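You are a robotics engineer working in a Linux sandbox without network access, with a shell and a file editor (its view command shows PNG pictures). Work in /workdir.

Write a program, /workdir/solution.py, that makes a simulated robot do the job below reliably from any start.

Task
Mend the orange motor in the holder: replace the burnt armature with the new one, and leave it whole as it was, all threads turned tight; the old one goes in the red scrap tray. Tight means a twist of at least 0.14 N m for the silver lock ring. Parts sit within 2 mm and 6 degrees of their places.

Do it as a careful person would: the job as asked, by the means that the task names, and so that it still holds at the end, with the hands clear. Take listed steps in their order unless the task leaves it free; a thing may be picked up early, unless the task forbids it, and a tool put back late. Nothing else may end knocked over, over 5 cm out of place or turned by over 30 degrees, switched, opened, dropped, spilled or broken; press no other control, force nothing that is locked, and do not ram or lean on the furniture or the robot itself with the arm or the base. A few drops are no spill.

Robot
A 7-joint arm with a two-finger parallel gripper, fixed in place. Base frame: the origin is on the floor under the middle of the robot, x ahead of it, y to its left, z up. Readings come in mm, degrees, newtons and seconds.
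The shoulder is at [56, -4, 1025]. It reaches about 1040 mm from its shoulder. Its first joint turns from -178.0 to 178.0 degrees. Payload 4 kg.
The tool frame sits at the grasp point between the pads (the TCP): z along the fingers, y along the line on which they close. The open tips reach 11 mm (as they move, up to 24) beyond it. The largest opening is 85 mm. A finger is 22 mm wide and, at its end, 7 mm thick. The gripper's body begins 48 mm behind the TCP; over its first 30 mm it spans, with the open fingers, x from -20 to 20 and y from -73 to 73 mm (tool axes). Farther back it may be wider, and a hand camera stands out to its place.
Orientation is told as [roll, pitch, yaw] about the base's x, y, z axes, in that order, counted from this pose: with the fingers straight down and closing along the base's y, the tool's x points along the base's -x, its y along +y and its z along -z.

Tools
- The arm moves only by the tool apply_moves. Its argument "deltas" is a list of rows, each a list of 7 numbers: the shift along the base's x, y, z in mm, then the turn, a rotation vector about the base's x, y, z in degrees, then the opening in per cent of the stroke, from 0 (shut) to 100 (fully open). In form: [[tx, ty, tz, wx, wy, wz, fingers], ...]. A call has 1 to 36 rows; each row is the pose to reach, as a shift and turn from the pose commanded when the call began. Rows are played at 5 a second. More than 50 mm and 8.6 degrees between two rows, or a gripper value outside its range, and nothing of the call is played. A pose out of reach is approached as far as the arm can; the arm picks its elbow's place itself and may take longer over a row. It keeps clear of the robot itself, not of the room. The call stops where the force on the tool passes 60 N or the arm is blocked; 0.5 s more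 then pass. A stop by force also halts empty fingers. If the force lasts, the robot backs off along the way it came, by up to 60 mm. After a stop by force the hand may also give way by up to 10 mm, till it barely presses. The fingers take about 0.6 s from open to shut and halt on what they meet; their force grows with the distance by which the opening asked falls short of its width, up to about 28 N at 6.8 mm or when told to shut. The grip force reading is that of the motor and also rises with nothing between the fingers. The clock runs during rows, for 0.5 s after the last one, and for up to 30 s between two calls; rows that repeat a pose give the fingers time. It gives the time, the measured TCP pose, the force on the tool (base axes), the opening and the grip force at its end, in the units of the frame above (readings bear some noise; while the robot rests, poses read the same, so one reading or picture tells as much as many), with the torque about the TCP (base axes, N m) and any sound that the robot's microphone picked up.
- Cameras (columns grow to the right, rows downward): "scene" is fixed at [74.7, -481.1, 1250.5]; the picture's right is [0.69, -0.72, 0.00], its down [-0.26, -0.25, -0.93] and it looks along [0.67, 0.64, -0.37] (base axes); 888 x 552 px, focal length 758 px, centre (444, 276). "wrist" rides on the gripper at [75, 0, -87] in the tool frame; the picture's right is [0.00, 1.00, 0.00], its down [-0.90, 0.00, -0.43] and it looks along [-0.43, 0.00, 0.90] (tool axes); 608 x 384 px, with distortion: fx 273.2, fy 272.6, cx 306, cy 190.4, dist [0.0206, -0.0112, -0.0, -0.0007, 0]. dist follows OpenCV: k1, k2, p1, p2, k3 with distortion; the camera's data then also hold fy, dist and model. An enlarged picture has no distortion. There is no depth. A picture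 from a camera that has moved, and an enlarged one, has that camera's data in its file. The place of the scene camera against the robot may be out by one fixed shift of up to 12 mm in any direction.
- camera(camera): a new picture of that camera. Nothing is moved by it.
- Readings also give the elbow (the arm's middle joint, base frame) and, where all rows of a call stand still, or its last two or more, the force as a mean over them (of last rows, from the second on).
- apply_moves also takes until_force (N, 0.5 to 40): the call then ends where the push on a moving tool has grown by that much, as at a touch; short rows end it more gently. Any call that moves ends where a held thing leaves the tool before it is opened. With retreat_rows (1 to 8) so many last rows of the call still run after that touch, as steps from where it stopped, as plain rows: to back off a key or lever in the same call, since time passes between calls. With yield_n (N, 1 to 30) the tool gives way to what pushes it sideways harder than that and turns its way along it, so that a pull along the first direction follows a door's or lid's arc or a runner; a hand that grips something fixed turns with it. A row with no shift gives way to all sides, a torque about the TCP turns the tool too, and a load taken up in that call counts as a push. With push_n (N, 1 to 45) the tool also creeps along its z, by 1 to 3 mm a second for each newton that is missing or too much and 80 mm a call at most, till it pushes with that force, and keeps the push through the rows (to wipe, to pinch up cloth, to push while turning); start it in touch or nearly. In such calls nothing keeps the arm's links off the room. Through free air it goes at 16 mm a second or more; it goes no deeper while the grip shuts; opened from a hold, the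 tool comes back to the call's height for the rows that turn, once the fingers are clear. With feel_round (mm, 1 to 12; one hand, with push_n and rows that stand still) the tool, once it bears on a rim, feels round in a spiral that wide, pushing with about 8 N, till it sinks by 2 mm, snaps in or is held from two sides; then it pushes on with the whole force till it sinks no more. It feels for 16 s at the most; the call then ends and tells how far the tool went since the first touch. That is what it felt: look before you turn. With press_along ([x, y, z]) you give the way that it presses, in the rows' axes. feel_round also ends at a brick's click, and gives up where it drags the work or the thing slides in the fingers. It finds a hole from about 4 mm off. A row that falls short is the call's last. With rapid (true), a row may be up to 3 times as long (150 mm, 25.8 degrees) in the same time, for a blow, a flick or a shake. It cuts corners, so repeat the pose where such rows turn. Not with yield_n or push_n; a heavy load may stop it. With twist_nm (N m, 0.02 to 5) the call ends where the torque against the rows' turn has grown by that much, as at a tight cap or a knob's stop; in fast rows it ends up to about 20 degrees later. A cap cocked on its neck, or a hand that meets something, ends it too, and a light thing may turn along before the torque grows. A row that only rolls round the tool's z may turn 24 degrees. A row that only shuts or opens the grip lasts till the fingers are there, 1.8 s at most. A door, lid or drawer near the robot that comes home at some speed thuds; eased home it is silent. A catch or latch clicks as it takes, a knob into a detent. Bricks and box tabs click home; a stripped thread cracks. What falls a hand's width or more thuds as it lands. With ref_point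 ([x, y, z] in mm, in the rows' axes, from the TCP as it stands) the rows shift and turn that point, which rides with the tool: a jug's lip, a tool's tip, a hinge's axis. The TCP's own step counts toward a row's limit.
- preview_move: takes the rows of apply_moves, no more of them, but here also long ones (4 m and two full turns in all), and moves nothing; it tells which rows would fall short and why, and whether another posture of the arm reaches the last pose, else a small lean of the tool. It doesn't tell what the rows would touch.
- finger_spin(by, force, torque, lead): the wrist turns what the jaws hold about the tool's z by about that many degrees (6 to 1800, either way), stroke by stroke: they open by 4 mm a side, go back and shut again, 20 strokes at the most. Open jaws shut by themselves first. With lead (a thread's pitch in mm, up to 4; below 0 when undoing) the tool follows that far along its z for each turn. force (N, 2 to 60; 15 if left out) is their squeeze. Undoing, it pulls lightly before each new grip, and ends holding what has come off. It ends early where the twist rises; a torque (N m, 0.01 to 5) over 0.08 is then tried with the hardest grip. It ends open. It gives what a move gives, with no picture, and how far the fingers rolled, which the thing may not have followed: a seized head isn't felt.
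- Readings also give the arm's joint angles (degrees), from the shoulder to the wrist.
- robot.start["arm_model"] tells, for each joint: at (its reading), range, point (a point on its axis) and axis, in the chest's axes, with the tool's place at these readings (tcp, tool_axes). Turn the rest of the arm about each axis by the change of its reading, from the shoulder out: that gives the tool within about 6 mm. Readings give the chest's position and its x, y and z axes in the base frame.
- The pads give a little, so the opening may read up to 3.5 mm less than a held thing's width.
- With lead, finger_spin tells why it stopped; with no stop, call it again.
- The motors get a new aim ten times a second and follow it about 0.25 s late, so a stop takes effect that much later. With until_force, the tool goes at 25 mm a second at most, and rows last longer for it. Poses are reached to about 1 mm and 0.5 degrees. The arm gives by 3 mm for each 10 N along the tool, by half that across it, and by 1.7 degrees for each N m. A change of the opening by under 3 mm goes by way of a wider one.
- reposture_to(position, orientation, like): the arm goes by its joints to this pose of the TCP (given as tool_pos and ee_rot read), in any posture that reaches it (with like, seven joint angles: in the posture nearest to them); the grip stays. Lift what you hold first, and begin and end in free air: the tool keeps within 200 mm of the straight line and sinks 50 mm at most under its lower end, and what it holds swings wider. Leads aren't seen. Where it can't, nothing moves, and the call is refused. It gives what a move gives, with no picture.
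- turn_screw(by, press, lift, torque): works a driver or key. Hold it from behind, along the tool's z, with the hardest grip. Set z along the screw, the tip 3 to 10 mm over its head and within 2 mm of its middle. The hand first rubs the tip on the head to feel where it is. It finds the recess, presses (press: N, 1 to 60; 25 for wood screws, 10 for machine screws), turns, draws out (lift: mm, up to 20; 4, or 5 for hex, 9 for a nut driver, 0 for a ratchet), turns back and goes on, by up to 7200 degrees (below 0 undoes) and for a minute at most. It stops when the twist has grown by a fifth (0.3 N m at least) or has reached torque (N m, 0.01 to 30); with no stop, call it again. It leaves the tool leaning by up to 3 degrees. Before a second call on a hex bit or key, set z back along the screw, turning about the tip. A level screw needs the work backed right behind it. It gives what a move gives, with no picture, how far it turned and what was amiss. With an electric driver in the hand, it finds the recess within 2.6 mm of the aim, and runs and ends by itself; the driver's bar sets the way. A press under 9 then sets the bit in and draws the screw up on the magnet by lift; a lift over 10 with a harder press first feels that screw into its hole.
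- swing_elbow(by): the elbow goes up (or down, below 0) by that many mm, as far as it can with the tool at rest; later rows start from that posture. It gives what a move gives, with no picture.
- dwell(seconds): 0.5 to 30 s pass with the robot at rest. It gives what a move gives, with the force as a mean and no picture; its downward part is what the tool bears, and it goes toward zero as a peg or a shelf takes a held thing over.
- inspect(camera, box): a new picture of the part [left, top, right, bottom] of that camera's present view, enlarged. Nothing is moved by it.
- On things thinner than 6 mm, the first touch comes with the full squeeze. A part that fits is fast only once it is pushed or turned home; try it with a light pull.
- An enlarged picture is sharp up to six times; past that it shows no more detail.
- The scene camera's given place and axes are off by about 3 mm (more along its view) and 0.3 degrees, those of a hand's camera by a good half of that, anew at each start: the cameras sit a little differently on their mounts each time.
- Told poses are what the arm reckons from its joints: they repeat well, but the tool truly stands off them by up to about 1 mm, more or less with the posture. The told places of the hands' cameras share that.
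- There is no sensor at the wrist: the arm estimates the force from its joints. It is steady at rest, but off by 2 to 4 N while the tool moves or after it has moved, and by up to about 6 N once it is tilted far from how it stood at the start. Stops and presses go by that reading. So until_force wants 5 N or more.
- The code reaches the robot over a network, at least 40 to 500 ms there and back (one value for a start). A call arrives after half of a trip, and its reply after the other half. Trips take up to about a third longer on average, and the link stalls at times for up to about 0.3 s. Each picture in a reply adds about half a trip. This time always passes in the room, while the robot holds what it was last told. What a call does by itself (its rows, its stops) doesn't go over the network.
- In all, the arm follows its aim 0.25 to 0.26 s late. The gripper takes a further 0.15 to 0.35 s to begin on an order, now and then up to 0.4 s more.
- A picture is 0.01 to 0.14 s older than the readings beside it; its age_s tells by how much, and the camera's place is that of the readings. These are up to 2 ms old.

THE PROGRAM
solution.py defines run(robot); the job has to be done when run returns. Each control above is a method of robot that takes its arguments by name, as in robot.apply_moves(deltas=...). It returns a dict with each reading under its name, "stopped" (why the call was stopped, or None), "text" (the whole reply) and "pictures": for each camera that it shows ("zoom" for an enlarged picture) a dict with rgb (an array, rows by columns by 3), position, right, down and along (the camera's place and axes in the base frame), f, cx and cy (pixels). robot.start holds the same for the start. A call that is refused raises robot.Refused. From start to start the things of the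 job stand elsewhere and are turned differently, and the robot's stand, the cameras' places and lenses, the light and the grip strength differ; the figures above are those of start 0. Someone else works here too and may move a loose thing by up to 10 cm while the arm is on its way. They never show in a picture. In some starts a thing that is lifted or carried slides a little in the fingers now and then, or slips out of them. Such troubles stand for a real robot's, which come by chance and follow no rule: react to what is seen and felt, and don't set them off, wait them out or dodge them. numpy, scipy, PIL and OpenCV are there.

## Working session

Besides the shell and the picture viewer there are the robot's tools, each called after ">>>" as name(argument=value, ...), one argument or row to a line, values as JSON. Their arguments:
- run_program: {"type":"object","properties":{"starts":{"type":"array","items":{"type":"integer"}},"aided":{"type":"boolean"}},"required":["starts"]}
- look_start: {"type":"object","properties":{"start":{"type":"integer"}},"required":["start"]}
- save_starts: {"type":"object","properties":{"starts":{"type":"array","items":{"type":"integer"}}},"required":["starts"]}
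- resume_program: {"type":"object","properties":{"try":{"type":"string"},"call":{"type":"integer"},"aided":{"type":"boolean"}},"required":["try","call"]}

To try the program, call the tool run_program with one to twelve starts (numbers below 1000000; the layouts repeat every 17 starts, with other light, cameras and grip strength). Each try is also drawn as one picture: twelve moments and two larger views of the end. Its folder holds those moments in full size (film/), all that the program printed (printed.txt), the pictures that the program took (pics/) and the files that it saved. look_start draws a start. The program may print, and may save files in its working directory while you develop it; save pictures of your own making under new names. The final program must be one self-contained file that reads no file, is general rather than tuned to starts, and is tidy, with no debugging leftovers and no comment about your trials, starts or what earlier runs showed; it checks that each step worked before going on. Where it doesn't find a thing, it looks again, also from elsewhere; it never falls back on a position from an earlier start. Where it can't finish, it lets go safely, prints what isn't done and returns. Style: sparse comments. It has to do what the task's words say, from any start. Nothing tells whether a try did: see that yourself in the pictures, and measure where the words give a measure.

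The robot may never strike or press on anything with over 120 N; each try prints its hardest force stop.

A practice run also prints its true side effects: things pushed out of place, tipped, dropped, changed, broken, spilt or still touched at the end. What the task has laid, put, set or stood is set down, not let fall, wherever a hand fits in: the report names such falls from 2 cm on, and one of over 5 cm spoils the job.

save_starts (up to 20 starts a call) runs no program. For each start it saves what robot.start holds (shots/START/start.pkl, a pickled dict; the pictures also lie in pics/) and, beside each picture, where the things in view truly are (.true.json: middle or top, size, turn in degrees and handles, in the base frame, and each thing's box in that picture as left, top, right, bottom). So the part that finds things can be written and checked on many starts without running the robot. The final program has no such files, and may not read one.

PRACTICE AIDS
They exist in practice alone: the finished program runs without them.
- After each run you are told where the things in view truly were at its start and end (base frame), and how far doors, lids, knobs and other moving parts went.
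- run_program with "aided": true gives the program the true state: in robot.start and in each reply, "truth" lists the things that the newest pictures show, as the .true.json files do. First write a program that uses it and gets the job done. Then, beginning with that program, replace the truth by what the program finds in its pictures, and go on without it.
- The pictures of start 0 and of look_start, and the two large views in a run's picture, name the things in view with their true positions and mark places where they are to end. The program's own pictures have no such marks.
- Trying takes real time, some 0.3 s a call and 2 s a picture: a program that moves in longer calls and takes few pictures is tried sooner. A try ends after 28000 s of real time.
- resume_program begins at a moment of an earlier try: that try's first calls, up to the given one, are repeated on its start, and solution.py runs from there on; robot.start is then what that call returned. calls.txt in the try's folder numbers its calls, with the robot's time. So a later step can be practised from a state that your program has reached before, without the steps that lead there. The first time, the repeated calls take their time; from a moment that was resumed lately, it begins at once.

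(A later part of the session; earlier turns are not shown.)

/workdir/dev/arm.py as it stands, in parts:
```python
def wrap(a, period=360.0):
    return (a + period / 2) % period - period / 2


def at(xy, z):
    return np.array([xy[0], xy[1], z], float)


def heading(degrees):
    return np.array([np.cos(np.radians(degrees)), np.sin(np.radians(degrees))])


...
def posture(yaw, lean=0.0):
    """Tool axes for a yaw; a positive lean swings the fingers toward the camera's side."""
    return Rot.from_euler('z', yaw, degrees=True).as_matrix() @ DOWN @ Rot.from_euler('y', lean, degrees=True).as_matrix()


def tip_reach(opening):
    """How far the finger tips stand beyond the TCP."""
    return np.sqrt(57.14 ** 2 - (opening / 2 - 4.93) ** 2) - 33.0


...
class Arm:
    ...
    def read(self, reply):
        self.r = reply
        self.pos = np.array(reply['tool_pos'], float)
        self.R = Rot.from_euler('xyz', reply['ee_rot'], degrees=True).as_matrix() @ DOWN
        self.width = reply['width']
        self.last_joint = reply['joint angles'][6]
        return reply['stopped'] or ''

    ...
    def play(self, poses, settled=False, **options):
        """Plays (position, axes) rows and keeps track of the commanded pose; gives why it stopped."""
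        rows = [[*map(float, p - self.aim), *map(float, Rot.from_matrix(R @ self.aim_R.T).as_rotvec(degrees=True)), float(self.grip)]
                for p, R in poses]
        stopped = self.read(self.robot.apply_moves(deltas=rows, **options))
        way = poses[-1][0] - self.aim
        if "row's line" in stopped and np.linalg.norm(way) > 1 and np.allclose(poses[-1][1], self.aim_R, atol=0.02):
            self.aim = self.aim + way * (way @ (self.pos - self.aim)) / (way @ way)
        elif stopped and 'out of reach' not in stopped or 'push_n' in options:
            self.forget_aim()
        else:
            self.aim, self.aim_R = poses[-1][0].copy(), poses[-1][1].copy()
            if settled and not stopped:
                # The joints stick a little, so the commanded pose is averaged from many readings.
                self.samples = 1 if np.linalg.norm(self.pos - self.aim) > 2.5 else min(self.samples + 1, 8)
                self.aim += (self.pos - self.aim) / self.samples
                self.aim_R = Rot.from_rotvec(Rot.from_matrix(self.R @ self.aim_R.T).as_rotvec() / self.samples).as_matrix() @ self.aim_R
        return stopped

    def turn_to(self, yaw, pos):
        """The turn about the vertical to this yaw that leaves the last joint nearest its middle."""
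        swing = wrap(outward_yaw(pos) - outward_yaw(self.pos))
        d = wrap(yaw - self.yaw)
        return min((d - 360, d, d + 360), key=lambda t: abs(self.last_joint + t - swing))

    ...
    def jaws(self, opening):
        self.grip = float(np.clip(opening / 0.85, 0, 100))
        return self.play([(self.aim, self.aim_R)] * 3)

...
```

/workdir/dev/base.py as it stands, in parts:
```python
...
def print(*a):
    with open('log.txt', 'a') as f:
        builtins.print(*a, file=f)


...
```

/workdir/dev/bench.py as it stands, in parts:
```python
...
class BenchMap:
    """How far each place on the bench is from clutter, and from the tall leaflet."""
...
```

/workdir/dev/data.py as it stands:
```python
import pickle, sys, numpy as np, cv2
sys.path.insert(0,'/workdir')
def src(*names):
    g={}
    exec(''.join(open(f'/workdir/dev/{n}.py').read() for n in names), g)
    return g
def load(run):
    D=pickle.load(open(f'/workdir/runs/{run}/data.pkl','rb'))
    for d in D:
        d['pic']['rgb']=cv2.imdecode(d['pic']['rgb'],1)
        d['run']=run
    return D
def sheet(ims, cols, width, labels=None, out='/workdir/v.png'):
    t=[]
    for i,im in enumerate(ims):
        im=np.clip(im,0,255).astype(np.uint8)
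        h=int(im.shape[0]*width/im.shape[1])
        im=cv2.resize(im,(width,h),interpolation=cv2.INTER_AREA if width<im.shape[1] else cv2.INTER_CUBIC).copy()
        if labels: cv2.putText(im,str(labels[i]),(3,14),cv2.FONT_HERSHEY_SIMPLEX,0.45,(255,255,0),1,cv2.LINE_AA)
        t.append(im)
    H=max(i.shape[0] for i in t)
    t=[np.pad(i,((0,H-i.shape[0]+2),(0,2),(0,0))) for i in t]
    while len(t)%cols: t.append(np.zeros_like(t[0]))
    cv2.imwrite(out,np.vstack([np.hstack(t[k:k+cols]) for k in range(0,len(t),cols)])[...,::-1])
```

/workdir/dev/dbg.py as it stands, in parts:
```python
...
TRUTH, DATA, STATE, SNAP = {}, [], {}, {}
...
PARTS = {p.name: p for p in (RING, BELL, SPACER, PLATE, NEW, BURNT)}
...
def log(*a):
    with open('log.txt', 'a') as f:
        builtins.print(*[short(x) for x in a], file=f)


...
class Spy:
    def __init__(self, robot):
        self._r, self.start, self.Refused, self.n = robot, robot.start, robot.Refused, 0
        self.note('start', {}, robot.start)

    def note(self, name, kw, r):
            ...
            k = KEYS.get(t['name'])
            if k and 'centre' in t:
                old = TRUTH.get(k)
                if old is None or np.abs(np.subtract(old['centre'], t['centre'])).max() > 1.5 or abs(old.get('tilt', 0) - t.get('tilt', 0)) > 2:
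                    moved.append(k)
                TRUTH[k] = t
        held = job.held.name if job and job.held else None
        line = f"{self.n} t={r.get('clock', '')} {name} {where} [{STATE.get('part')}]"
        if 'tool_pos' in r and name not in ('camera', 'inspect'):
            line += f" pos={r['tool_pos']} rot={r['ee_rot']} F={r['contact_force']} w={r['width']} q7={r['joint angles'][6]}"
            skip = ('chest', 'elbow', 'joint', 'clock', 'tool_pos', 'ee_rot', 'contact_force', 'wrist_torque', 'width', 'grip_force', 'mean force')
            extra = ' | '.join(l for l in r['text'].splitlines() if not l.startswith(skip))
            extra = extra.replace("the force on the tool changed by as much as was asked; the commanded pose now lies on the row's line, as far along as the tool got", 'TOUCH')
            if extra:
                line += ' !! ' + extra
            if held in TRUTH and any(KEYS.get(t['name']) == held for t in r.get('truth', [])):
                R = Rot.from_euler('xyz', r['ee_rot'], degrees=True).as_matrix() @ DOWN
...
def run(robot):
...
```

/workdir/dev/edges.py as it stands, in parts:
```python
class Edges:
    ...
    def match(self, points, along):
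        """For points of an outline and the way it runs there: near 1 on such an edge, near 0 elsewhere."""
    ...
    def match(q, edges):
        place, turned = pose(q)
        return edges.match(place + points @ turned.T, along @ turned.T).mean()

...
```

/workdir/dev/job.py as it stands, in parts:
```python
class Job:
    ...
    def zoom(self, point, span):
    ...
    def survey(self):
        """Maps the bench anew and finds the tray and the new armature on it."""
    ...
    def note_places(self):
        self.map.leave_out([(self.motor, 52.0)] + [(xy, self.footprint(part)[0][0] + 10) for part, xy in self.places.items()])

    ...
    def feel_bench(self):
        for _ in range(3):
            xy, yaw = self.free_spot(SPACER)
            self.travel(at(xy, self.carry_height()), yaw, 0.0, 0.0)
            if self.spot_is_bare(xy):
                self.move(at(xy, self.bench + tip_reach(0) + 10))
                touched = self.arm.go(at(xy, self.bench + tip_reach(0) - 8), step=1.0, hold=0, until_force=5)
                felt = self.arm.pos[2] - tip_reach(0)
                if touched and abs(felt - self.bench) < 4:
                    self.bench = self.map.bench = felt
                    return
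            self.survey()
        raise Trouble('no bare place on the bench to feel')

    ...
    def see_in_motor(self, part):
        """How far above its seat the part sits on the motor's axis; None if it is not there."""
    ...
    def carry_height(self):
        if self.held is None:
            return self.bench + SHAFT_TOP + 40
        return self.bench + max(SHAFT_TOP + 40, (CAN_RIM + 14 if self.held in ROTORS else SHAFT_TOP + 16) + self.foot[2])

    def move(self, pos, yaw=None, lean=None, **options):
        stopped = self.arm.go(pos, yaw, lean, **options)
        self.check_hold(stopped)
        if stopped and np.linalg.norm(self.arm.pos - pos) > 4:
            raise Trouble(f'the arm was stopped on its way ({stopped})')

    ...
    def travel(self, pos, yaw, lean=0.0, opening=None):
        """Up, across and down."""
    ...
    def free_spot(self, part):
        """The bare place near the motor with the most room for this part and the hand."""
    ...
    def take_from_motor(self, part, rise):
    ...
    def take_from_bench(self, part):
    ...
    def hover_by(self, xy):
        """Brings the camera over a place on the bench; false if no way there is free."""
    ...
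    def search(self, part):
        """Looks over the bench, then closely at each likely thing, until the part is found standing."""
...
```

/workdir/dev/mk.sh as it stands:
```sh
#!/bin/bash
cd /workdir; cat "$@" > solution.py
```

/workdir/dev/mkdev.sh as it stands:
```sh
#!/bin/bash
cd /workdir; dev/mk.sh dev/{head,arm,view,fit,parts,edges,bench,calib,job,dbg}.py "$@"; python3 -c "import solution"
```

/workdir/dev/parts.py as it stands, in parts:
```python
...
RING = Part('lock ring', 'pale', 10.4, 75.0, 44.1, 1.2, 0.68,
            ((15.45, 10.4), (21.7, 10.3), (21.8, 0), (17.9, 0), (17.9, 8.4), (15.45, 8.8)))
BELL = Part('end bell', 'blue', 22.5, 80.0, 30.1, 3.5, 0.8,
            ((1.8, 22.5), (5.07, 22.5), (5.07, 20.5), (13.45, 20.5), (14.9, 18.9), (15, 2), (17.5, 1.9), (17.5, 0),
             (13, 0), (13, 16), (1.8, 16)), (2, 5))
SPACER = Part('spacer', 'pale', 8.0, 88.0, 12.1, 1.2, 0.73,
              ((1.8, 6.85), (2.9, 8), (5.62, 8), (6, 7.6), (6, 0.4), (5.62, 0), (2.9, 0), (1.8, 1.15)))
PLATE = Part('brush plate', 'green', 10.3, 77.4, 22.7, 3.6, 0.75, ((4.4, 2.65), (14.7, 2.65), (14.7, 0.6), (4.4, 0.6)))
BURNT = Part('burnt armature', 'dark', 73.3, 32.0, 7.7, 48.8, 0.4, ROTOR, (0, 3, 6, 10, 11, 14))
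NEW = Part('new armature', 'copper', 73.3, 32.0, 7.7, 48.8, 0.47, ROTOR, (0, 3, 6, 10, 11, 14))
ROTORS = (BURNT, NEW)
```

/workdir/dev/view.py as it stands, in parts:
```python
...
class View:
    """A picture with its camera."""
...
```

```bash
cd /workdir; grep -v 'travel<\|rise<\|overlook<' runs/018_start117/log.txt | sed -e 's/apply_moves/mv/' | cut -c1-200 | tail -32; echo; sed -n '/take_from_motor<remove \[end bell/,$p' runs/018_start121/log.txt | sed -e 's/apply_moves/mv/' | cut -c1-230 | head -40
```

```text
   > solve_mount [] [[729.7, 104.31, 866.73], [-1.26, 0.63, 0.1, 0.08, -0.12, 0.05], 0.16]
   > free_spot ['spacer'] [[709.7, 4.31], 219.13]
32 t= camera spot_is_bare<feel_bench<calibrate [None]
   > spot_is_bare [] True
33 t=59.8 mv feel_bench<calibrate [None] pos=[709.2, 3.8, 797.8] rot=[0.3, 0.0, -140.9] F=[1.4, -0.5, -1.0] w=0.0 q7=49.4
34 t=64.3 mv feel_bench<calibrate [None] pos=[709.2, 4.3, 783.7] rot=[0.2, -0.1, -140.9] F=[0.9, -1.7, 1.4] w=0.0 q7=49.5 !! stopped in row 18: TOUCH
   > free_spot ['spacer'] [[709.7, 4.31], 219.13]
41 t= camera spot_is_bare<feel_bench<calibrate [None]
   > spot_is_bare [] True
42 t=78.9 mv feel_bench<calibrate [None] pos=[709.1, 4.5, 797.7] rot=[0.0, 0.0, -140.8] F=[0.7, -1.0, -1.4] w=0.0 q7=48.5
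43 t=83.5 mv feel_bench<calibrate [None] pos=[709.2, 4.4, 784.0] rot=[0.0, 0.0, -140.8] F=[1.6, -0.8, 0.5] w=0.0 q7=48.5 !! stopped in row 18: TOUCH
   > free_spot ['spacer'] [[709.7, 4.31], 219.13]
50 t= camera spot_is_bare<feel_bench<calibrate [None]
   > spot_is_bare [] True
51 t=98.2 mv feel_bench<calibrate [None] pos=[709.5, 4.9, 798.0] rot=[-0.1, -0.2, -141.0] F=[1.5, -0.2, -1.3] w=0.0 q7=47.2
52 t=102.9 mv feel_bench<calibrate [None] pos=[710.3, 3.9, 783.9] rot=[-0.1, -0.1, -141.0] F=[1.6, -0.2, -0.5] w=0.0 q7=47.3 !! stopped in row 18: TOUCH
FAILED Traceback (most recent call last):
  File "solution.py", line 1290, in run
    globals().get('dev_main', Job.mend)(job, todo)
    ~~~~~~~~~~~~~~~~~~~~~~~~~~~~~~~~~~~^^^^^^^^^^^
  File "solution.py", line 1143, in mend
    self.calibrate()
    ~~~~~~~~~~~~~~^^
  File "solution.py", line 654, in calibrate
    self.feel_bench()
    ~~~~~~~~~~~~~~~^^
  File "solution.py", line 672, in feel_bench
    raise Trouble('no bare place on the bench to feel')
<run_path>.Trouble: no bare place on the bench to feel

58 t= camera  [None]
59 t=114.0 mv back_off [None] pos=[598.4, 103.5, 1056.1] rot=[0.1, 25.1, -170.8] F=[1.9, -0.4, -1.7] w=85.3 q7=5.9

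61 t=219.4 mv take_from_motor<remove [end bell] pos=[579.5, 105.7, 895.4] rot=[0.0, 0.1, -168.0] F=[0.0, -0.2, -0.9] w=45.6 q7=-2.1
62 t=221.2 mv take_from_motor<remove [end bell] pos=[579.0, 105.1, 874.7] rot=[0.0, 0.1, -168.0] F=[-0.7, -1.4, -0.5] w=45.6 q7=-2.2
63 t=223.3 mv close_on<take_from_motor<remove [end bell] pos=[579.5, 105.4, 867.2] rot=[0.0, 0.1, -168.0] F=[-1.2, 1.3, -0.8] w=45.6 q7=-2.2
64 t=225.3 mv close_on<take_from_motor<remove [end bell] pos=[579.6, 105.4, 866.7] rot=[0.0, 0.2, -168.4] F=[-0.6, 0.6, -0.3] w=30.0 q7=-2.5
65 t=228.0 mv rise<take_from_motor<remove [end bell] pos=[579.6, 105.7, 908.5] rot=[0.0, 0.2, -168.4] F=[0.5, -0.1, -0.9] w=30.0 q7=-2.3
   > free_spot ['end bell'] [[519.44, 25.49], 191.81]
66 t=230.7 mv travel<park<remove [end bell] pos=[520.0, 26.1, 908.0] rot=[0.0, 0.2, -168.4] F=[0.0, -0.6, -0.6] w=30.0 q7=6.0
67 t= camera spot_is_bare<park<remove [end bell]
   > spot_is_bare [] True
68 t= inspect see_held<park<remove [end bell]
   > fit_held end bell shift [-0.27, -0.22, 0.23] pitch 0.31 match 1.01
69 t=237.0 mv park<remove [end bell] pos=[520.0, 25.3, 818.2] rot=[0.0, 0.1, -168.4] F=[-0.1, -1.8, -0.9] w=0.0 q7=5.3 !! stopped in row 8: the held thing left the tool; the commanded pose is now the measured one
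70 t=239.5 mv rise<travel<see_in_motor<remove [end bell] pos=[519.8, 25.3, 906.0] rot=[0.0, 0.2, -168.4] F=[0.1, -1.0, -0.5] w=0.0 q7=6.1
71 t=241.5 mv travel<see_in_motor<remove [end bell] pos=[578.8, 105.6, 905.0] rot=[-0.1, 0.0, -168.3] F=[0.7, -0.7, -0.2] w=45.6 q7=-2.1
72 t=243.2 mv travel<see_in_motor<remove [end bell] pos=[579.0, 105.2, 895.0] rot=[-0.1, 0.0, -168.3] F=[-0.2, -0.8, -0.7] w=45.6 q7=-2.1
73 t= inspect see_in_motor<remove [end bell]
   > fit_outline ['end bell'] [[579.07, 105.41, 836.57], 0.23]
74 t=245.4 mv travel<see_in_motor<remove [end bell] pos=[559.9, 101.7, 909.9] rot=[-0.1, 0.1, -168.3] F=[0.2, -0.1, -1.1] w=45.6 q7=-2.2
75 t= inspect see_in_motor<remove [end bell]
   > fit_outline ['end bell'] [[579.52, 105.49, 839.57], 0.33]
   > see_in_motor ['end bell'] None
76 t=248.9 mv travel<overlook<survey<search<remove [end bell] pos=[474.8, -28.6, 1052.5] rot=[0.1, 24.9, -168.0] F=[0.2, 1.2, 0.2] w=85.1 q7=30.1
77 t= camera overlook<survey<search<remove [end bell]
78 t=251.7 mv travel<overlook<survey<search<remove [end bell] pos=[448.5, 98.6, 1052.6] rot=[0.1, 24.9, -168.1] F=[0.5, 0.5, 0.2] w=85.1 q7=-2.6
79 t= camera overlook<survey<search<remove [end bell]
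   > clues ['end bell'] [[513.44, 24.99], [693.94, 339.49], [527.94, -242.01], [580.44, -236.01]]
80 t=255.2 mv travel<hover_by<search<remove [end bell] pos=[473.4, 22.3, 905.2] rot=[0.2, 12.1, -176.4] F=[0.0, -0.3, -1.0] w=40.1 q7=-6.0
81 t= inspect see_on_bench<search<remove [end bell]
   > fit_outline ['end bell'] [[516.44, 24.49, 759.87], 0.18]
82 t=259.2 mv travel<hover_by<search<remove [end bell] pos=[492.1, -224.5, 905.0] rot=[-0.1, 11.9, 153.2] F=[0.0, 0.0, 0.2] w=40.1 q7=1.2
83 t= inspect see_on_bench<search<remove [end bell]
   > fit_outline ['end bell'] [[544.34, -243.91, 759.87], 0.05]
84 t=262.0 mv travel<hover_by<search<remove [end bell] pos=[544.2, -219.6, 905.0] rot=[0.1, 11.9, 156.3] F=[-0.1, 0.5, -0.3] w=40.1 q7=0.3
85 t= inspect see_on_bench<search<remove [end bell]
   > fit_outline ['end bell'] [[574.84, -241.71, 759.87], 0.04]
86 t=265.9 mv travel<overlook<survey<search<remove [end bell] pos=[474.8, -29.0, 1052.4] rot=[0.0, 25.0, -168.2] F=[0.0, 1.3, 1.0] w=84.7 q7=30.1
87 t= camera overlook<survey<search<remove [end bell]
88 t=268.7 mv travel<overlook<survey<search<remove [end bell] pos=[448.1, 98.6, 1052.0] rot=[0.0, 24.9, -168.2] F=[0.4, 2.0, 2.0] w=84.7 q7=-1.4
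89 t= camera overlook<survey<search<remove [end bell]
90 t=272.4 mv travel<overlook<search<remove [end bell] pos=[501.4, -156.1, 1051.7] rot=[0.0, 24.9, -168.2] F=[0.6, 0.7, 1.0] w=84.7 q7=50.1
```

```bash
cd /workdir; cat > /tmp/a.py <<'E'
import sys; sys.path.insert(0,'/workdir/dev')
from data import *
D=load('018_start117')
S=[d for d in D if 'spot' in d['where'] or d['n'] in (7,9,10)][:5]
D=load('018_start121')
S+=[d for d in D if d['n']>58][:7]
sheet([d['pic']['rgb'] for d in S],3,600,[f"{d['run'][-3:]} {d['n']} {d['where']}" for d in S])
E
python3 /tmp/a.py
```

```text
(no output)
```

View /workdir/v.png

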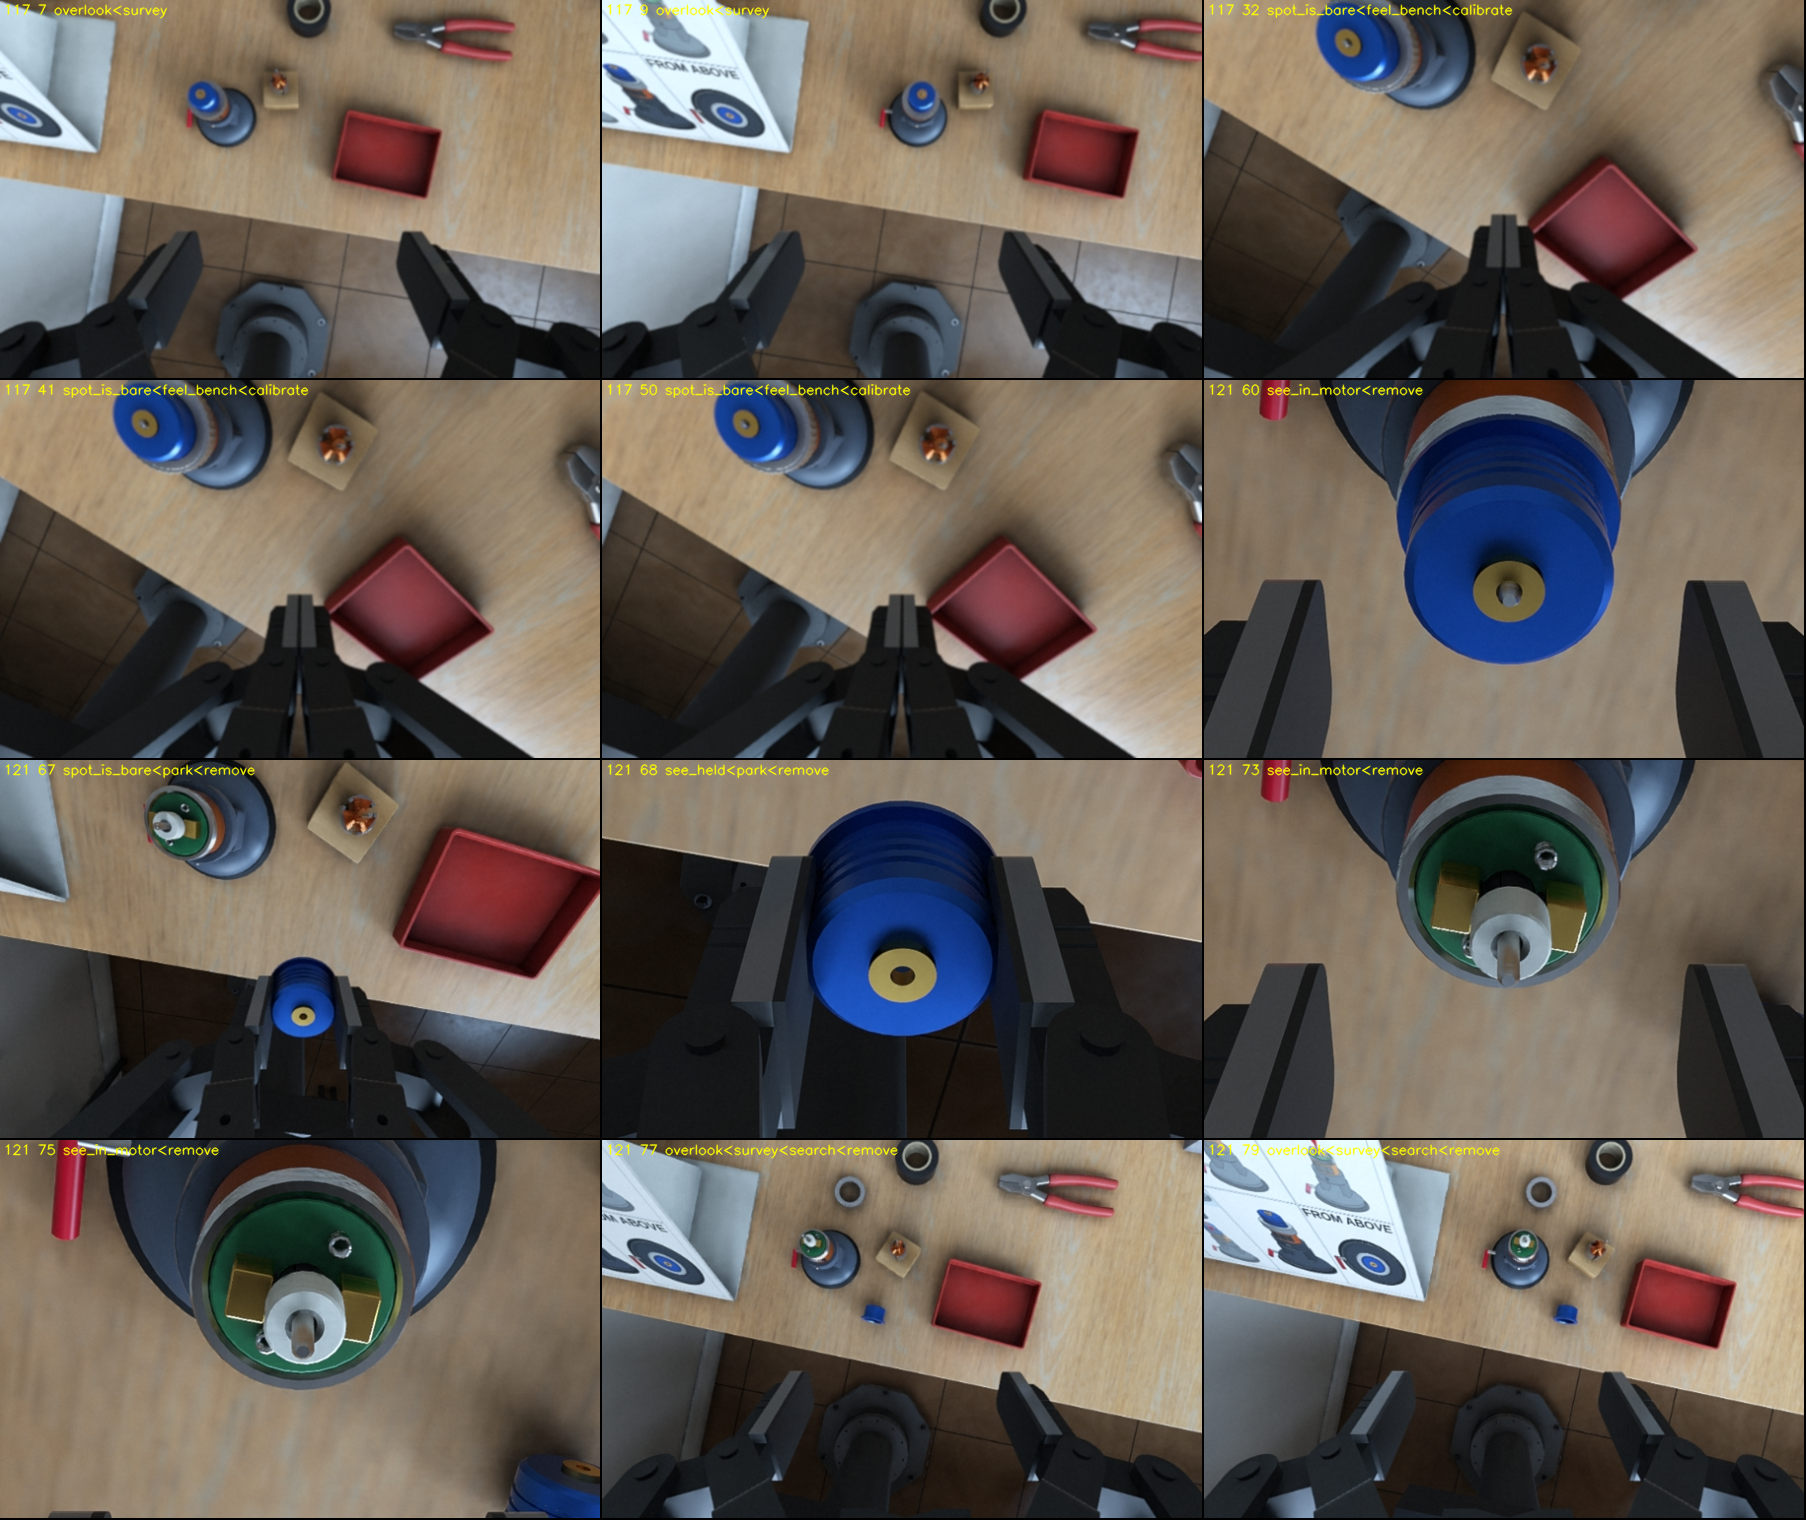

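```bash
cd /workdir; cat > dev/events.py <<'E'
import sys,glob,re
for f in sorted(glob.glob(f'/workdir/runs/{sys.argv[1]}*/log.txt')):
    L=open(f).read().splitlines(); ev=[]; last=''; n=''
    for l in L:
        m=re.match(r'(\d+) t=\S* (\S+) (\S*) \[([^]]*)\]',l)
        if m: n,last,part=m[1],m[3],m[4]
        if '!!' in l and 'TOUCH' not in l and 'finger_spin' not in l: ev.append(f"{n} {last.split('<')[0]} {part}: {l.split('!!')[1][:60]}")
        if 'TOUCH' in l and not re.search(r' (lower_to|feel_bench|scrap|touch_down)',l): ev.append(f"{n} touch in {last}")
        if '> clues' in l: ev.append(f"{n} search {part}")
        if '> detour' in l: ev.append(f"{n} detour")
        m=re.search(r'> lower_to \[\] (\S+)',l)
        if m and abs(float(m[1]))>1.6: ev.append(f"{n} {last.split('<')[1]} {part} high {m[1]}")
        m=re.search(r'fit_held (.*) shift \[(.*)\] pitch (\S+) match (\S+)',l)
        if m:
            s=[float(x) for x in m[2].split(',')]
            if max(map(abs,s))>2 or abs(float(m[3]))>4 or float(m[4])<0.7: ev.append(f"{n} held {m[1]} {s} p{m[3]} m{m[4]}")
        if re.search(r'see_in_motor .* None',l): ev.append(f"{n} not in motor {part}")
        if re.search(r'(spot_is_bare|burnt_is_in_tray) .* False',l): ev.append(f"{n} {l.split()[1]} False")
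    spins=[re.search(r'rolled: (\S+)',l)[1][:-2]+('T' if 'torque' in l else '') for l in L if 'finger_spin' in l]
    print(f.split('/')[-2], 'DONE' if L[-1]=='DONE' else 'FAILED', ' '.join(spins)); 
    if ev: print('    '+'; '.join(ev)[:int(sys.argv[2]) if len(sys.argv)>2 else 900])
E
python3 dev/events.py 018; grep -h solve_mount runs/01[78]*/log.txt | awk 'NR%2==1{print $7,$NF}' | tr '\n' ' '
```

```text
018_start114 DONE -731 -360 910 143T 2T
    42 held lock ring [0.88, 0.02, -0.83] p1.07 m0.67; 49 park lock ring high 3.1; 214 fit_in lock ring high 13.22; 218 fit_in lock ring high -1.75
018_start115 DONE -700 -540 880 200T 20T 8T
    42 held lock ring [0.22, 0.16, -2.28] p-0.24 m0.68; 99 park brush plate high -2.28; 194 search end bell
018_start116 DONE -741 -360 920 150T 8T
    41 held lock ring [0.55, 0.43, -1.09] p1.0 m0.66
018_start117 FAILED 
018_start118 DONE -731 -360 910 244T 2T
    9 detour; 30 detour; 46 held lock ring [0.78, -0.05, -0.33] p0.31 m0.62; 70 park end bell high 1.71; 216 held lock ring [-0.45, 0.33, -2.84] p-0.74 m0.87
018_start119 DONE -711 -540 890 270T 1T
    18 detour; 44 held lock ring [0.16, -0.14, -1.11] p-0.81 m0.63; 51 park lock ring high 2.64; 177 travel spacer:  heard: thud | stopped in row 11: the held thing left the to; 182 not in motor spacer; 186 search spacer
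018_start120 DONE -741 -360 920 245T 7T
    41 held lock ring [0.12, -0.15, -0.51] p0.31 m0.69; 48 park lock ring high 3.26
018_start121 FAILED -741 -360
    18 detour; 30 detour; 46 held lock ring [0.69, 0.23, -0.11] p0.56 m0.62; 53 park lock ring high 2.34; 69 park end bell:  stopped in row 8: the held thing left the tool; the command; 75 not in motor end bell; 79 search end bell; 93 search end bell; 109 search end bell
018_start122 DONE -730 -360 910 244T 1T
    42 held lock ring [0.01, -0.24, -0.78] p0.22 m0.67; 49 park lock ring high 2.53; 214 fit_in lock ring high 12.9; 218 fit_in lock ring high 10.01
018_start123 DONE -711 -540 900 270T 2T
    17 detour; 43 held lock ring [0.15, -0.11, -2.02] p0.4 m0.62; 48 held lock ring [0.71, 0.06, 2.08] p-2.07 m0.87; 50 park lock ring high 2.67; 217 fit_in lock ring high 10.05
018_start124 DONE -741 -360 920 245T 1T
    41 held lock ring [1.02, 0.13, -1.92] p0.04 m0.66; 82 park spacer high -1.65; 213 fit_in lock ring high 14.58
018_start125 DONE -731 -360 910 270T 1T
    41 held lock ring [0.11, -0.76, -1.29] p-0.96 m0.69; 46 held lock ring [0.48, 0.01, 0.46] p-0.25 m0.53; 94 detour; 105 detour; 159 detour; 219 fit_in lock ring high -1.85
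[0.74, 0.09] [-1.12, 0.14] [0.87, 0.18] [-0.92, 0.18] [0.02, 0.08] [0.4, 0.22] [-1.26, 0.16] [1.08, 0.14] [-1.06, 0.1] [0.2, 0.12] [2.63, 0.15] [0.24, 0.2] [-1.39, 0.14] [-0.77, 0.19] [0.93, 0.15] 
```

```bash
cd /workdir
python3 - <<'E'
import pickle,numpy as np
s=pickle.load(open('/workdir/shots/0/start.pkl','rb'))
m=s['arm_model']; print(type(m)); print(m)
p='/workdir/dev/job.py'; t=open(p).read()
t=t.replace("self.move(at(xy, self.bench + tip_reach(0) + 10))","self.move(at(xy, self.bench + tip_reach(0) + 12))").replace("tip_reach(0) - 8), step=1.0","tip_reach(0) - 12), step=1.0").replace("abs(felt - self.bench) < 4","abs(felt - self.bench) < 8")
open(p,'w').write(t)
p='/workdir/dev/dbg.py'; t=open(p).read()
t=t.replace("        self.note('start', {}, robot.start)","""        if 'wrist' not in (self.start.get('pictures') or {}):
            self.start = dict(self.start, pictures=robot.camera(camera='wrist')['pictures'])
        self.note('start', {}, robot.start)""")
t=t.replace("if 'tool_pos' in r and name not in ('camera', 'inspect'):","if name == 'preview_move':\n            line += ' ' + r['text'].replace('\\n', ' | ')[:300]\n        elif 'tool_pos' in r and name not in ('camera', 'inspect'):")
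open(p,'w').write(t)
E
grep -n 'let_go<park<remove \[brush\|burnt_is_in\|survey<discard' runs/018_start120/log.txt | cut -c1-100; sed -n '1,3p' runs/018_start120/calls.txt; grep -n '^10[0-3]\b' runs/018_start120/calls.txt | cut -c1-100
cat > dev/h.py <<'E'


def restore(job, run, n):
    snap = pickle.load(open(f'/workdir/runs/{run}/snap.pkl', 'rb'))[n]
    for k in ('motor', 'bench', 'mount', 'gains', 'tray', 'foot', 'axis', 'plate_turn', 'plate_heading'):
        setattr(job, k, snap[k])
    job.held = PARTS.get(snap['held'])
    job.places = {PARTS[k]: v for k, v in snap['places'].items()}
    job.arm.grip = snap['grip']
    views = []
    for d in pickle.load(open(f'/workdir/runs/{run}/data.pkl', 'rb')):
        if d['where'].startswith('overlook<survey') and d['n'] <= n:
            views.append(View(dict(d['pic'], rgb=cv2.imdecode(d['pic']['rgb'], 1)), job.mount, job.gains))
    job.first_map, job.map = BenchMap(views[:2], job.motor, job.bench), BenchMap(views[-2:], job.motor, job.bench)
    job.note_places()
    todo = STATE['todo']
    del todo[:len(todo) - snap['todo']]
E
```

```text
<class 'dict'>
{'at': [-42.02, 33.79, -70.3, 82.95, 31.76, 85.14, 152.42], 'range': [[-175.0, 175.0], [-126.0, 126.0], [-175.0, 175.0], [2.0, 145.0], [-175.0, 175.0], [-117.0, 117.0], [-175.0, 175.0]], 'point': [[60.0, 0.0, -128.4], [56.4, -4.0, 0.0], [139.1, -87.1, 174.8], [223.7, -160.4, 353.0], [405.4, -59.1, 338.8], [498.9, -10.0, 329.9], [498.9, -9.9, 162.4]], 'axis': [[0.0, 0.0, 1.0], [0.6693, 0.743, 0.0], [-0.4132, 0.3723, -0.831], [-0.3556, 0.7742, 0.5237], [-0.8827, -0.4624, 0.0841], [-0.4641, 0.8858, -0.001], [-0.0009, 0.0007, 1.0]], 'slides': [False, False, False, False, False, False, False], 'tcp': [499.1, -10.0, 20.4], 'tool_axes': [[-1.0, -0.0012, -0.0009], [-0.0012,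 1.0, -0.0007], [0.0009, -0.0007, -1.0]]}
135:100 t=315.7 apply_moves let_go<park<remove [brush plate] pos=[690.3, -175.5, 787.4] rot=[0.0, -0
136:101 t=318.0 apply_moves let_go<park<remove [brush plate] pos=[690.2, -175.5, 805.8] rot=[0.0, -0
140:103 t=321.4 apply_moves rise<travel<overlook<survey<discard [brush plate] pos=[689.9, -175.7, 90
141:104 t=324.7 apply_moves travel<overlook<survey<discard [brush plate] pos=[451.8, -107.8, 1051.5]
142:105 t= camera overlook<survey<discard [brush plate]
143:106 t=327.7 apply_moves travel<overlook<survey<discard [brush plate] pos=[449.1, 22.3, 1051.9] r
144:107 t= camera overlook<survey<discard [brush plate]
162:123 t=365.2 apply_moves rise<travel<overlook<survey<burnt_is_in_tray<discard [burnt armature] po
163:124 t=370.1 apply_moves travel<overlook<survey<burnt_is_in_tray<discard [burnt armature] pos=[45
164:125 t= camera overlook<survey<burnt_is_in_tray<discard [burnt armature]
165:126 t=373.1 apply_moves travel<overlook<survey<burnt_is_in_tray<discard [burnt armature] pos=[44
166:127 t= camera overlook<survey<burnt_is_in_tray<discard [burnt armature]
167:   > burnt_is_in_tray [] True
1 5.2 s apply_moves
2 7.9 s apply_moves
3 8.3 s camera
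100:100 315.7 s apply_moves
101:101 318.0 s apply_moves
102:102 318.4 s inspect
103:103 321.4 s apply_moves
```

```bash
cd /workdir; cat > dev/x1.py <<'E'


def preview(job, pos, yaw, lean):
    arm = job.arm
    turn, n = arm.turn_to(yaw, pos), 8
    poses = [(arm.aim + (pos - arm.aim) * k / n, posture(arm.yaw + turn * k / n, arm.lean + (lean - arm.lean) * k / n)) for k in range(1, n + 1)]
    rows = [[*map(float, p - arm.aim), *map(float, Rot.from_matrix(R @ arm.aim_R.T).as_rotvec(degrees=True)), float(arm.grip)] for p, R in poses]
    r = job.robot.preview_move(deltas=rows)
    log('   keys', list(r), yaw, lean)


def dev_main(job, todo):
    restore(job, '018_start120', 106)
    job.travel(at(job.motor, 905), 180.0, 0.0, 40.0)
    for yaw, lean in ((180, 60), (180, 75), (180, 90), (225, 75), (135, 75), (90, 75), (270, 75), (180, -35), (90, -35), (45, -35), (10, -35), (0, 0)):
        preview(job, at(job.motor, 850), yaw, lean)
    for part, lean, height, pick in ((RING, 62, 60, -30), (PLATE, 62, 45, -30), (BELL, 62, 30, -30), (SPACER, 62, 15, -25), (NEW, 60, 40, 0), (BURNT, 50, 70, 0)):
        if part is BURNT:
            job.see_in_motor(part)
            job.take_from_motor(part, 0)
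        else:
            job.choose_grasp = lambda part, foot: ((job.plate_turn + 90 + wrap(90 - job.plate_turn - 90, 180)) if part is PLATE else 75.0, -pick * -1.0 if part is not NEW else 0.0)
            job.take_from_bench(part)
        if not job.held:
            continue
        xy, yaw = job.free_spot(RING)
        job.travel(at(xy, job.carry_height()), 180.0, lean)
        job.move(at(xy, job.bench + height + 30))
        job.held = None
        job.arm.jaws(job.arm.width + 25)
        job.arm.jaws(job.arm.width)
        job.survey()
        t = TRUTH[part.name]
        log('LIES', part, t)
        STATE['part'] = part.name
        xy = np.array(t['centre'][:2])
        if job.hover_by(xy):
            job.zoom(at(xy, job.bench + 10), 110 if part in ROTORS else 80)
            job.move(job.arm.aim + at(50 * heading(job.arm.yaw - 90), 0))
            job.zoom(at(xy, job.bench + 10), 110 if part in ROTORS else 80)
E
dev/mkdev.sh dev/h.py dev/x1.py
```

```text
(no output)
```

>>> resume_program(
  try="018_start120",
  call=106,
  aided=true,
)

```text
start 120: the program ran to its end; ended at 608 s after 134 calls; force stops 0; side effects: none; picture: runs/019_start120/film.png
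truly, at the start (base frame, mm): new armature middle [646.0, -83.0, 802.0], turned -56.0 degrees; blue end bell middle [580.0, 5.0, 851.0], turned -90.0 degrees; silver lock ring middle [580.0, 5.0, 840.0], turned -90.0 degrees; red scrap tray top [560.0, -230.0, 764.0], turned -93.0 degrees; red scrap tray middle [560.0, -230.0, 772.0], turned -93.0 degrees; beech block middle [646.0, -83.0, 770.0], turned -48.0 degrees; insulating tape middle [745.0, -90.0, 769.0], turned 90.0 degrees
truly, at the end (base frame, mm): new armature middle [648.0, -85.0, 791.0], turned 101.0 degrees; green brush plate middle [690.0, -175.0, 765.0], turned -89.0 degrees; cream shaft spacer middle [797.0, 4.0, 764.0], turned -22.0 degrees; blue end bell middle [705.0, -171.0, 777.0], turned 93.0 degrees; silver lock ring middle [516.0, -94.0, 765.0], turned 41.0 degrees; burnt armature middle [656.0, 32.0, 771.0], turned -106.0 degrees; red scrap tray top [560.0, -230.0, 764.0], turned -93.0 degrees; beech block middle [647.0, -84.0, 770.0], turned -48.0 degrees; insulating tape middle [745.0, -90.0, 769.0], turned 90.0 degrees; motor leaflet middle [586.0, 352.0, 893.0], turned -90.0 degrees; servo extension lead middle [859.0, 123.0, 761.0]; corner zip bag middle [845.0, 185.0, 761.0], turned 90.0 degrees; parts tray middle [755.0, 320.0, 770.0], turned 88.0 degrees; silver can motor middle [897.0, 80.0, 767.0], turned -10.0 degrees; purple speed controller middle [906.0, 34.0, 765.0], turned 62.0 degrees; fan bag middle [893.0, -15.0, 762.0], turned 90.0 degrees
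truly, parts that move: flat parts box lid turns from 0 (shut) to 170 (open) degrees: -0 at the start, -0 to -0 on the way, -0 at the end
```

```bash
cd /workdir; grep -h 'preview\|keys' runs/019_start120/log.txt | cut -c1-380 | head -26; grep -n 'LIES\|FAILED\|DONE\|!!' runs/019_start120/log.txt | sed -e 's/ F=.*!!/ !!/' | cut -c1-260 | head -40; cat > /tmp/a.py <<'E'
import sys; sys.path.insert(0,'/workdir/dev')
from data import *
D=load('019_start120')
S=[d for d in D if d['where']==''][:12]
sheet([d['pic']['rgb'] for d in S],4,450,[f"{d['n']} {d['part']}" for d in S])
E
python3 /tmp/a.py
```

```text
2 t= preview_move  [None] every row is in reach
   keys ['stopped', 'text', 'every row is in reach', 'truth', 'pictures'] 180 60
3 t= preview_move  [None] every row is in reach
   keys ['stopped', 'text', 'every row is in reach', 'truth', 'pictures'] 180 75
4 t= preview_move  [None] every row is in reach
   keys ['stopped', 'text', 'every row is in reach', 'truth', 'pictures'] 180 90
5 t= preview_move  [None] every row is in reach
   keys ['stopped', 'text', 'every row is in reach', 'truth', 'pictures'] 225 75
6 t= preview_move  [None] every row is in reach
   keys ['stopped', 'text', 'every row is in reach', 'truth', 'pictures'] 135 75
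7 t= preview_move  [None] every row is in reach
   keys ['stopped', 'text', 'every row is in reach', 'truth', 'pictures'] 90 75
8 t= preview_move  [None] every row is in reach
   keys ['stopped', 'text', 'every row is in reach', 'truth', 'pictures'] 270 75
9 t= preview_move  [None] every row is in reach
   keys ['stopped', 'text', 'every row is in reach', 'truth', 'pictures'] 180 -35
10 t= preview_move  [None] every row is in reach
   keys ['stopped', 'text', 'every row is in reach', 'truth', 'pictures'] 90 -35
11 t= preview_move  [None] every row is in reach
   keys ['stopped', 'text', 'every row is in reach', 'truth', 'pictures'] 45 -35
12 t= preview_move  [None] every row is in reach
   keys ['stopped', 'text', 'every row is in reach', 'truth', 'pictures'] 10 -35
13 t= preview_move  [None] every row is in reach
   keys ['stopped', 'text', 'every row is in reach', 'truth', 'pictures'] 0 0
40:24 t=368.5 apply_moves travel [lock ring] pos=[540.2, -96.4, 909.0] rot=[-0.4, 58.1, 175.4] !! out of reach, approached as far as the arm can: row 5 (row 5: joint 4 at its end (1 is at the shoulder); short by 1.0 mm and 6.0 degrees) HELD lock ring [-0.3, -0
41:25 t=371.1 apply_moves  [lock ring] pos=[542.1, -96.5, 879.2] rot=[-0.2, 58.0, 175.6] !! out of reach, approached as far as the arm can: row 2 (row 2: joint 4 at its end (1 is at the shoulder); short by 29.0 mm and 0.0 degrees) HELD lock ring [-0.3, -0.9, 2
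49:LIES lock ring {'name': 'silver lock ring', 'centre': [516.0, -94.0, 765.0], 'size': [44.0, 44.0, 10.0], 'yaw': 41.0, 'tilt': 180, 'foot_top_z': [760.0, 770.0]}
85:LIES end bell {'name': 'blue end bell', 'centre': [705.0, -171.0, 777.0], 'size': [35.0, 35.0, 22.0], 'yaw': 93.0, 'tilt': 92, 'foot_top_z': [754.0, 801.0]}
112:LIES spacer {'name': 'cream shaft spacer', 'centre': [797.0, 4.0, 764.0], 'size': [12.0, 12.0, 8.0], 'yaw': -22.0, 'tilt': 0, 'foot_top_z': [760.0, 768.0]}
130:99 t=539.6 apply_moves travel [new armature] pos=[642.3, -88.8, 927.9] rot=[0.2, 22.0, -19.8] !! out of reach, approached as far as the arm can: row 17 (row 17: joint 5, 6 at its end (1 is at the shoulder); short by 2.0 mm and 6.0 degrees) HELD new armatur
140:LIES new armature {'name': 'new armature', 'centre': [648.0, -85.0, 791.0], 'size': [23.0, 23.0, 73.0], 'yaw': 101.0, 'tilt': 90, 'foot_top_z': [778.0, 805.0]}
165:LIES burnt armature {'name': 'burnt armature', 'centre': [656.0, 32.0, 771.0], 'size': [23.0, 23.0, 73.0], 'yaw': -106.0, 'tilt': 92, 'foot_top_z': [754.0, 787.0]}
170:DONE
```

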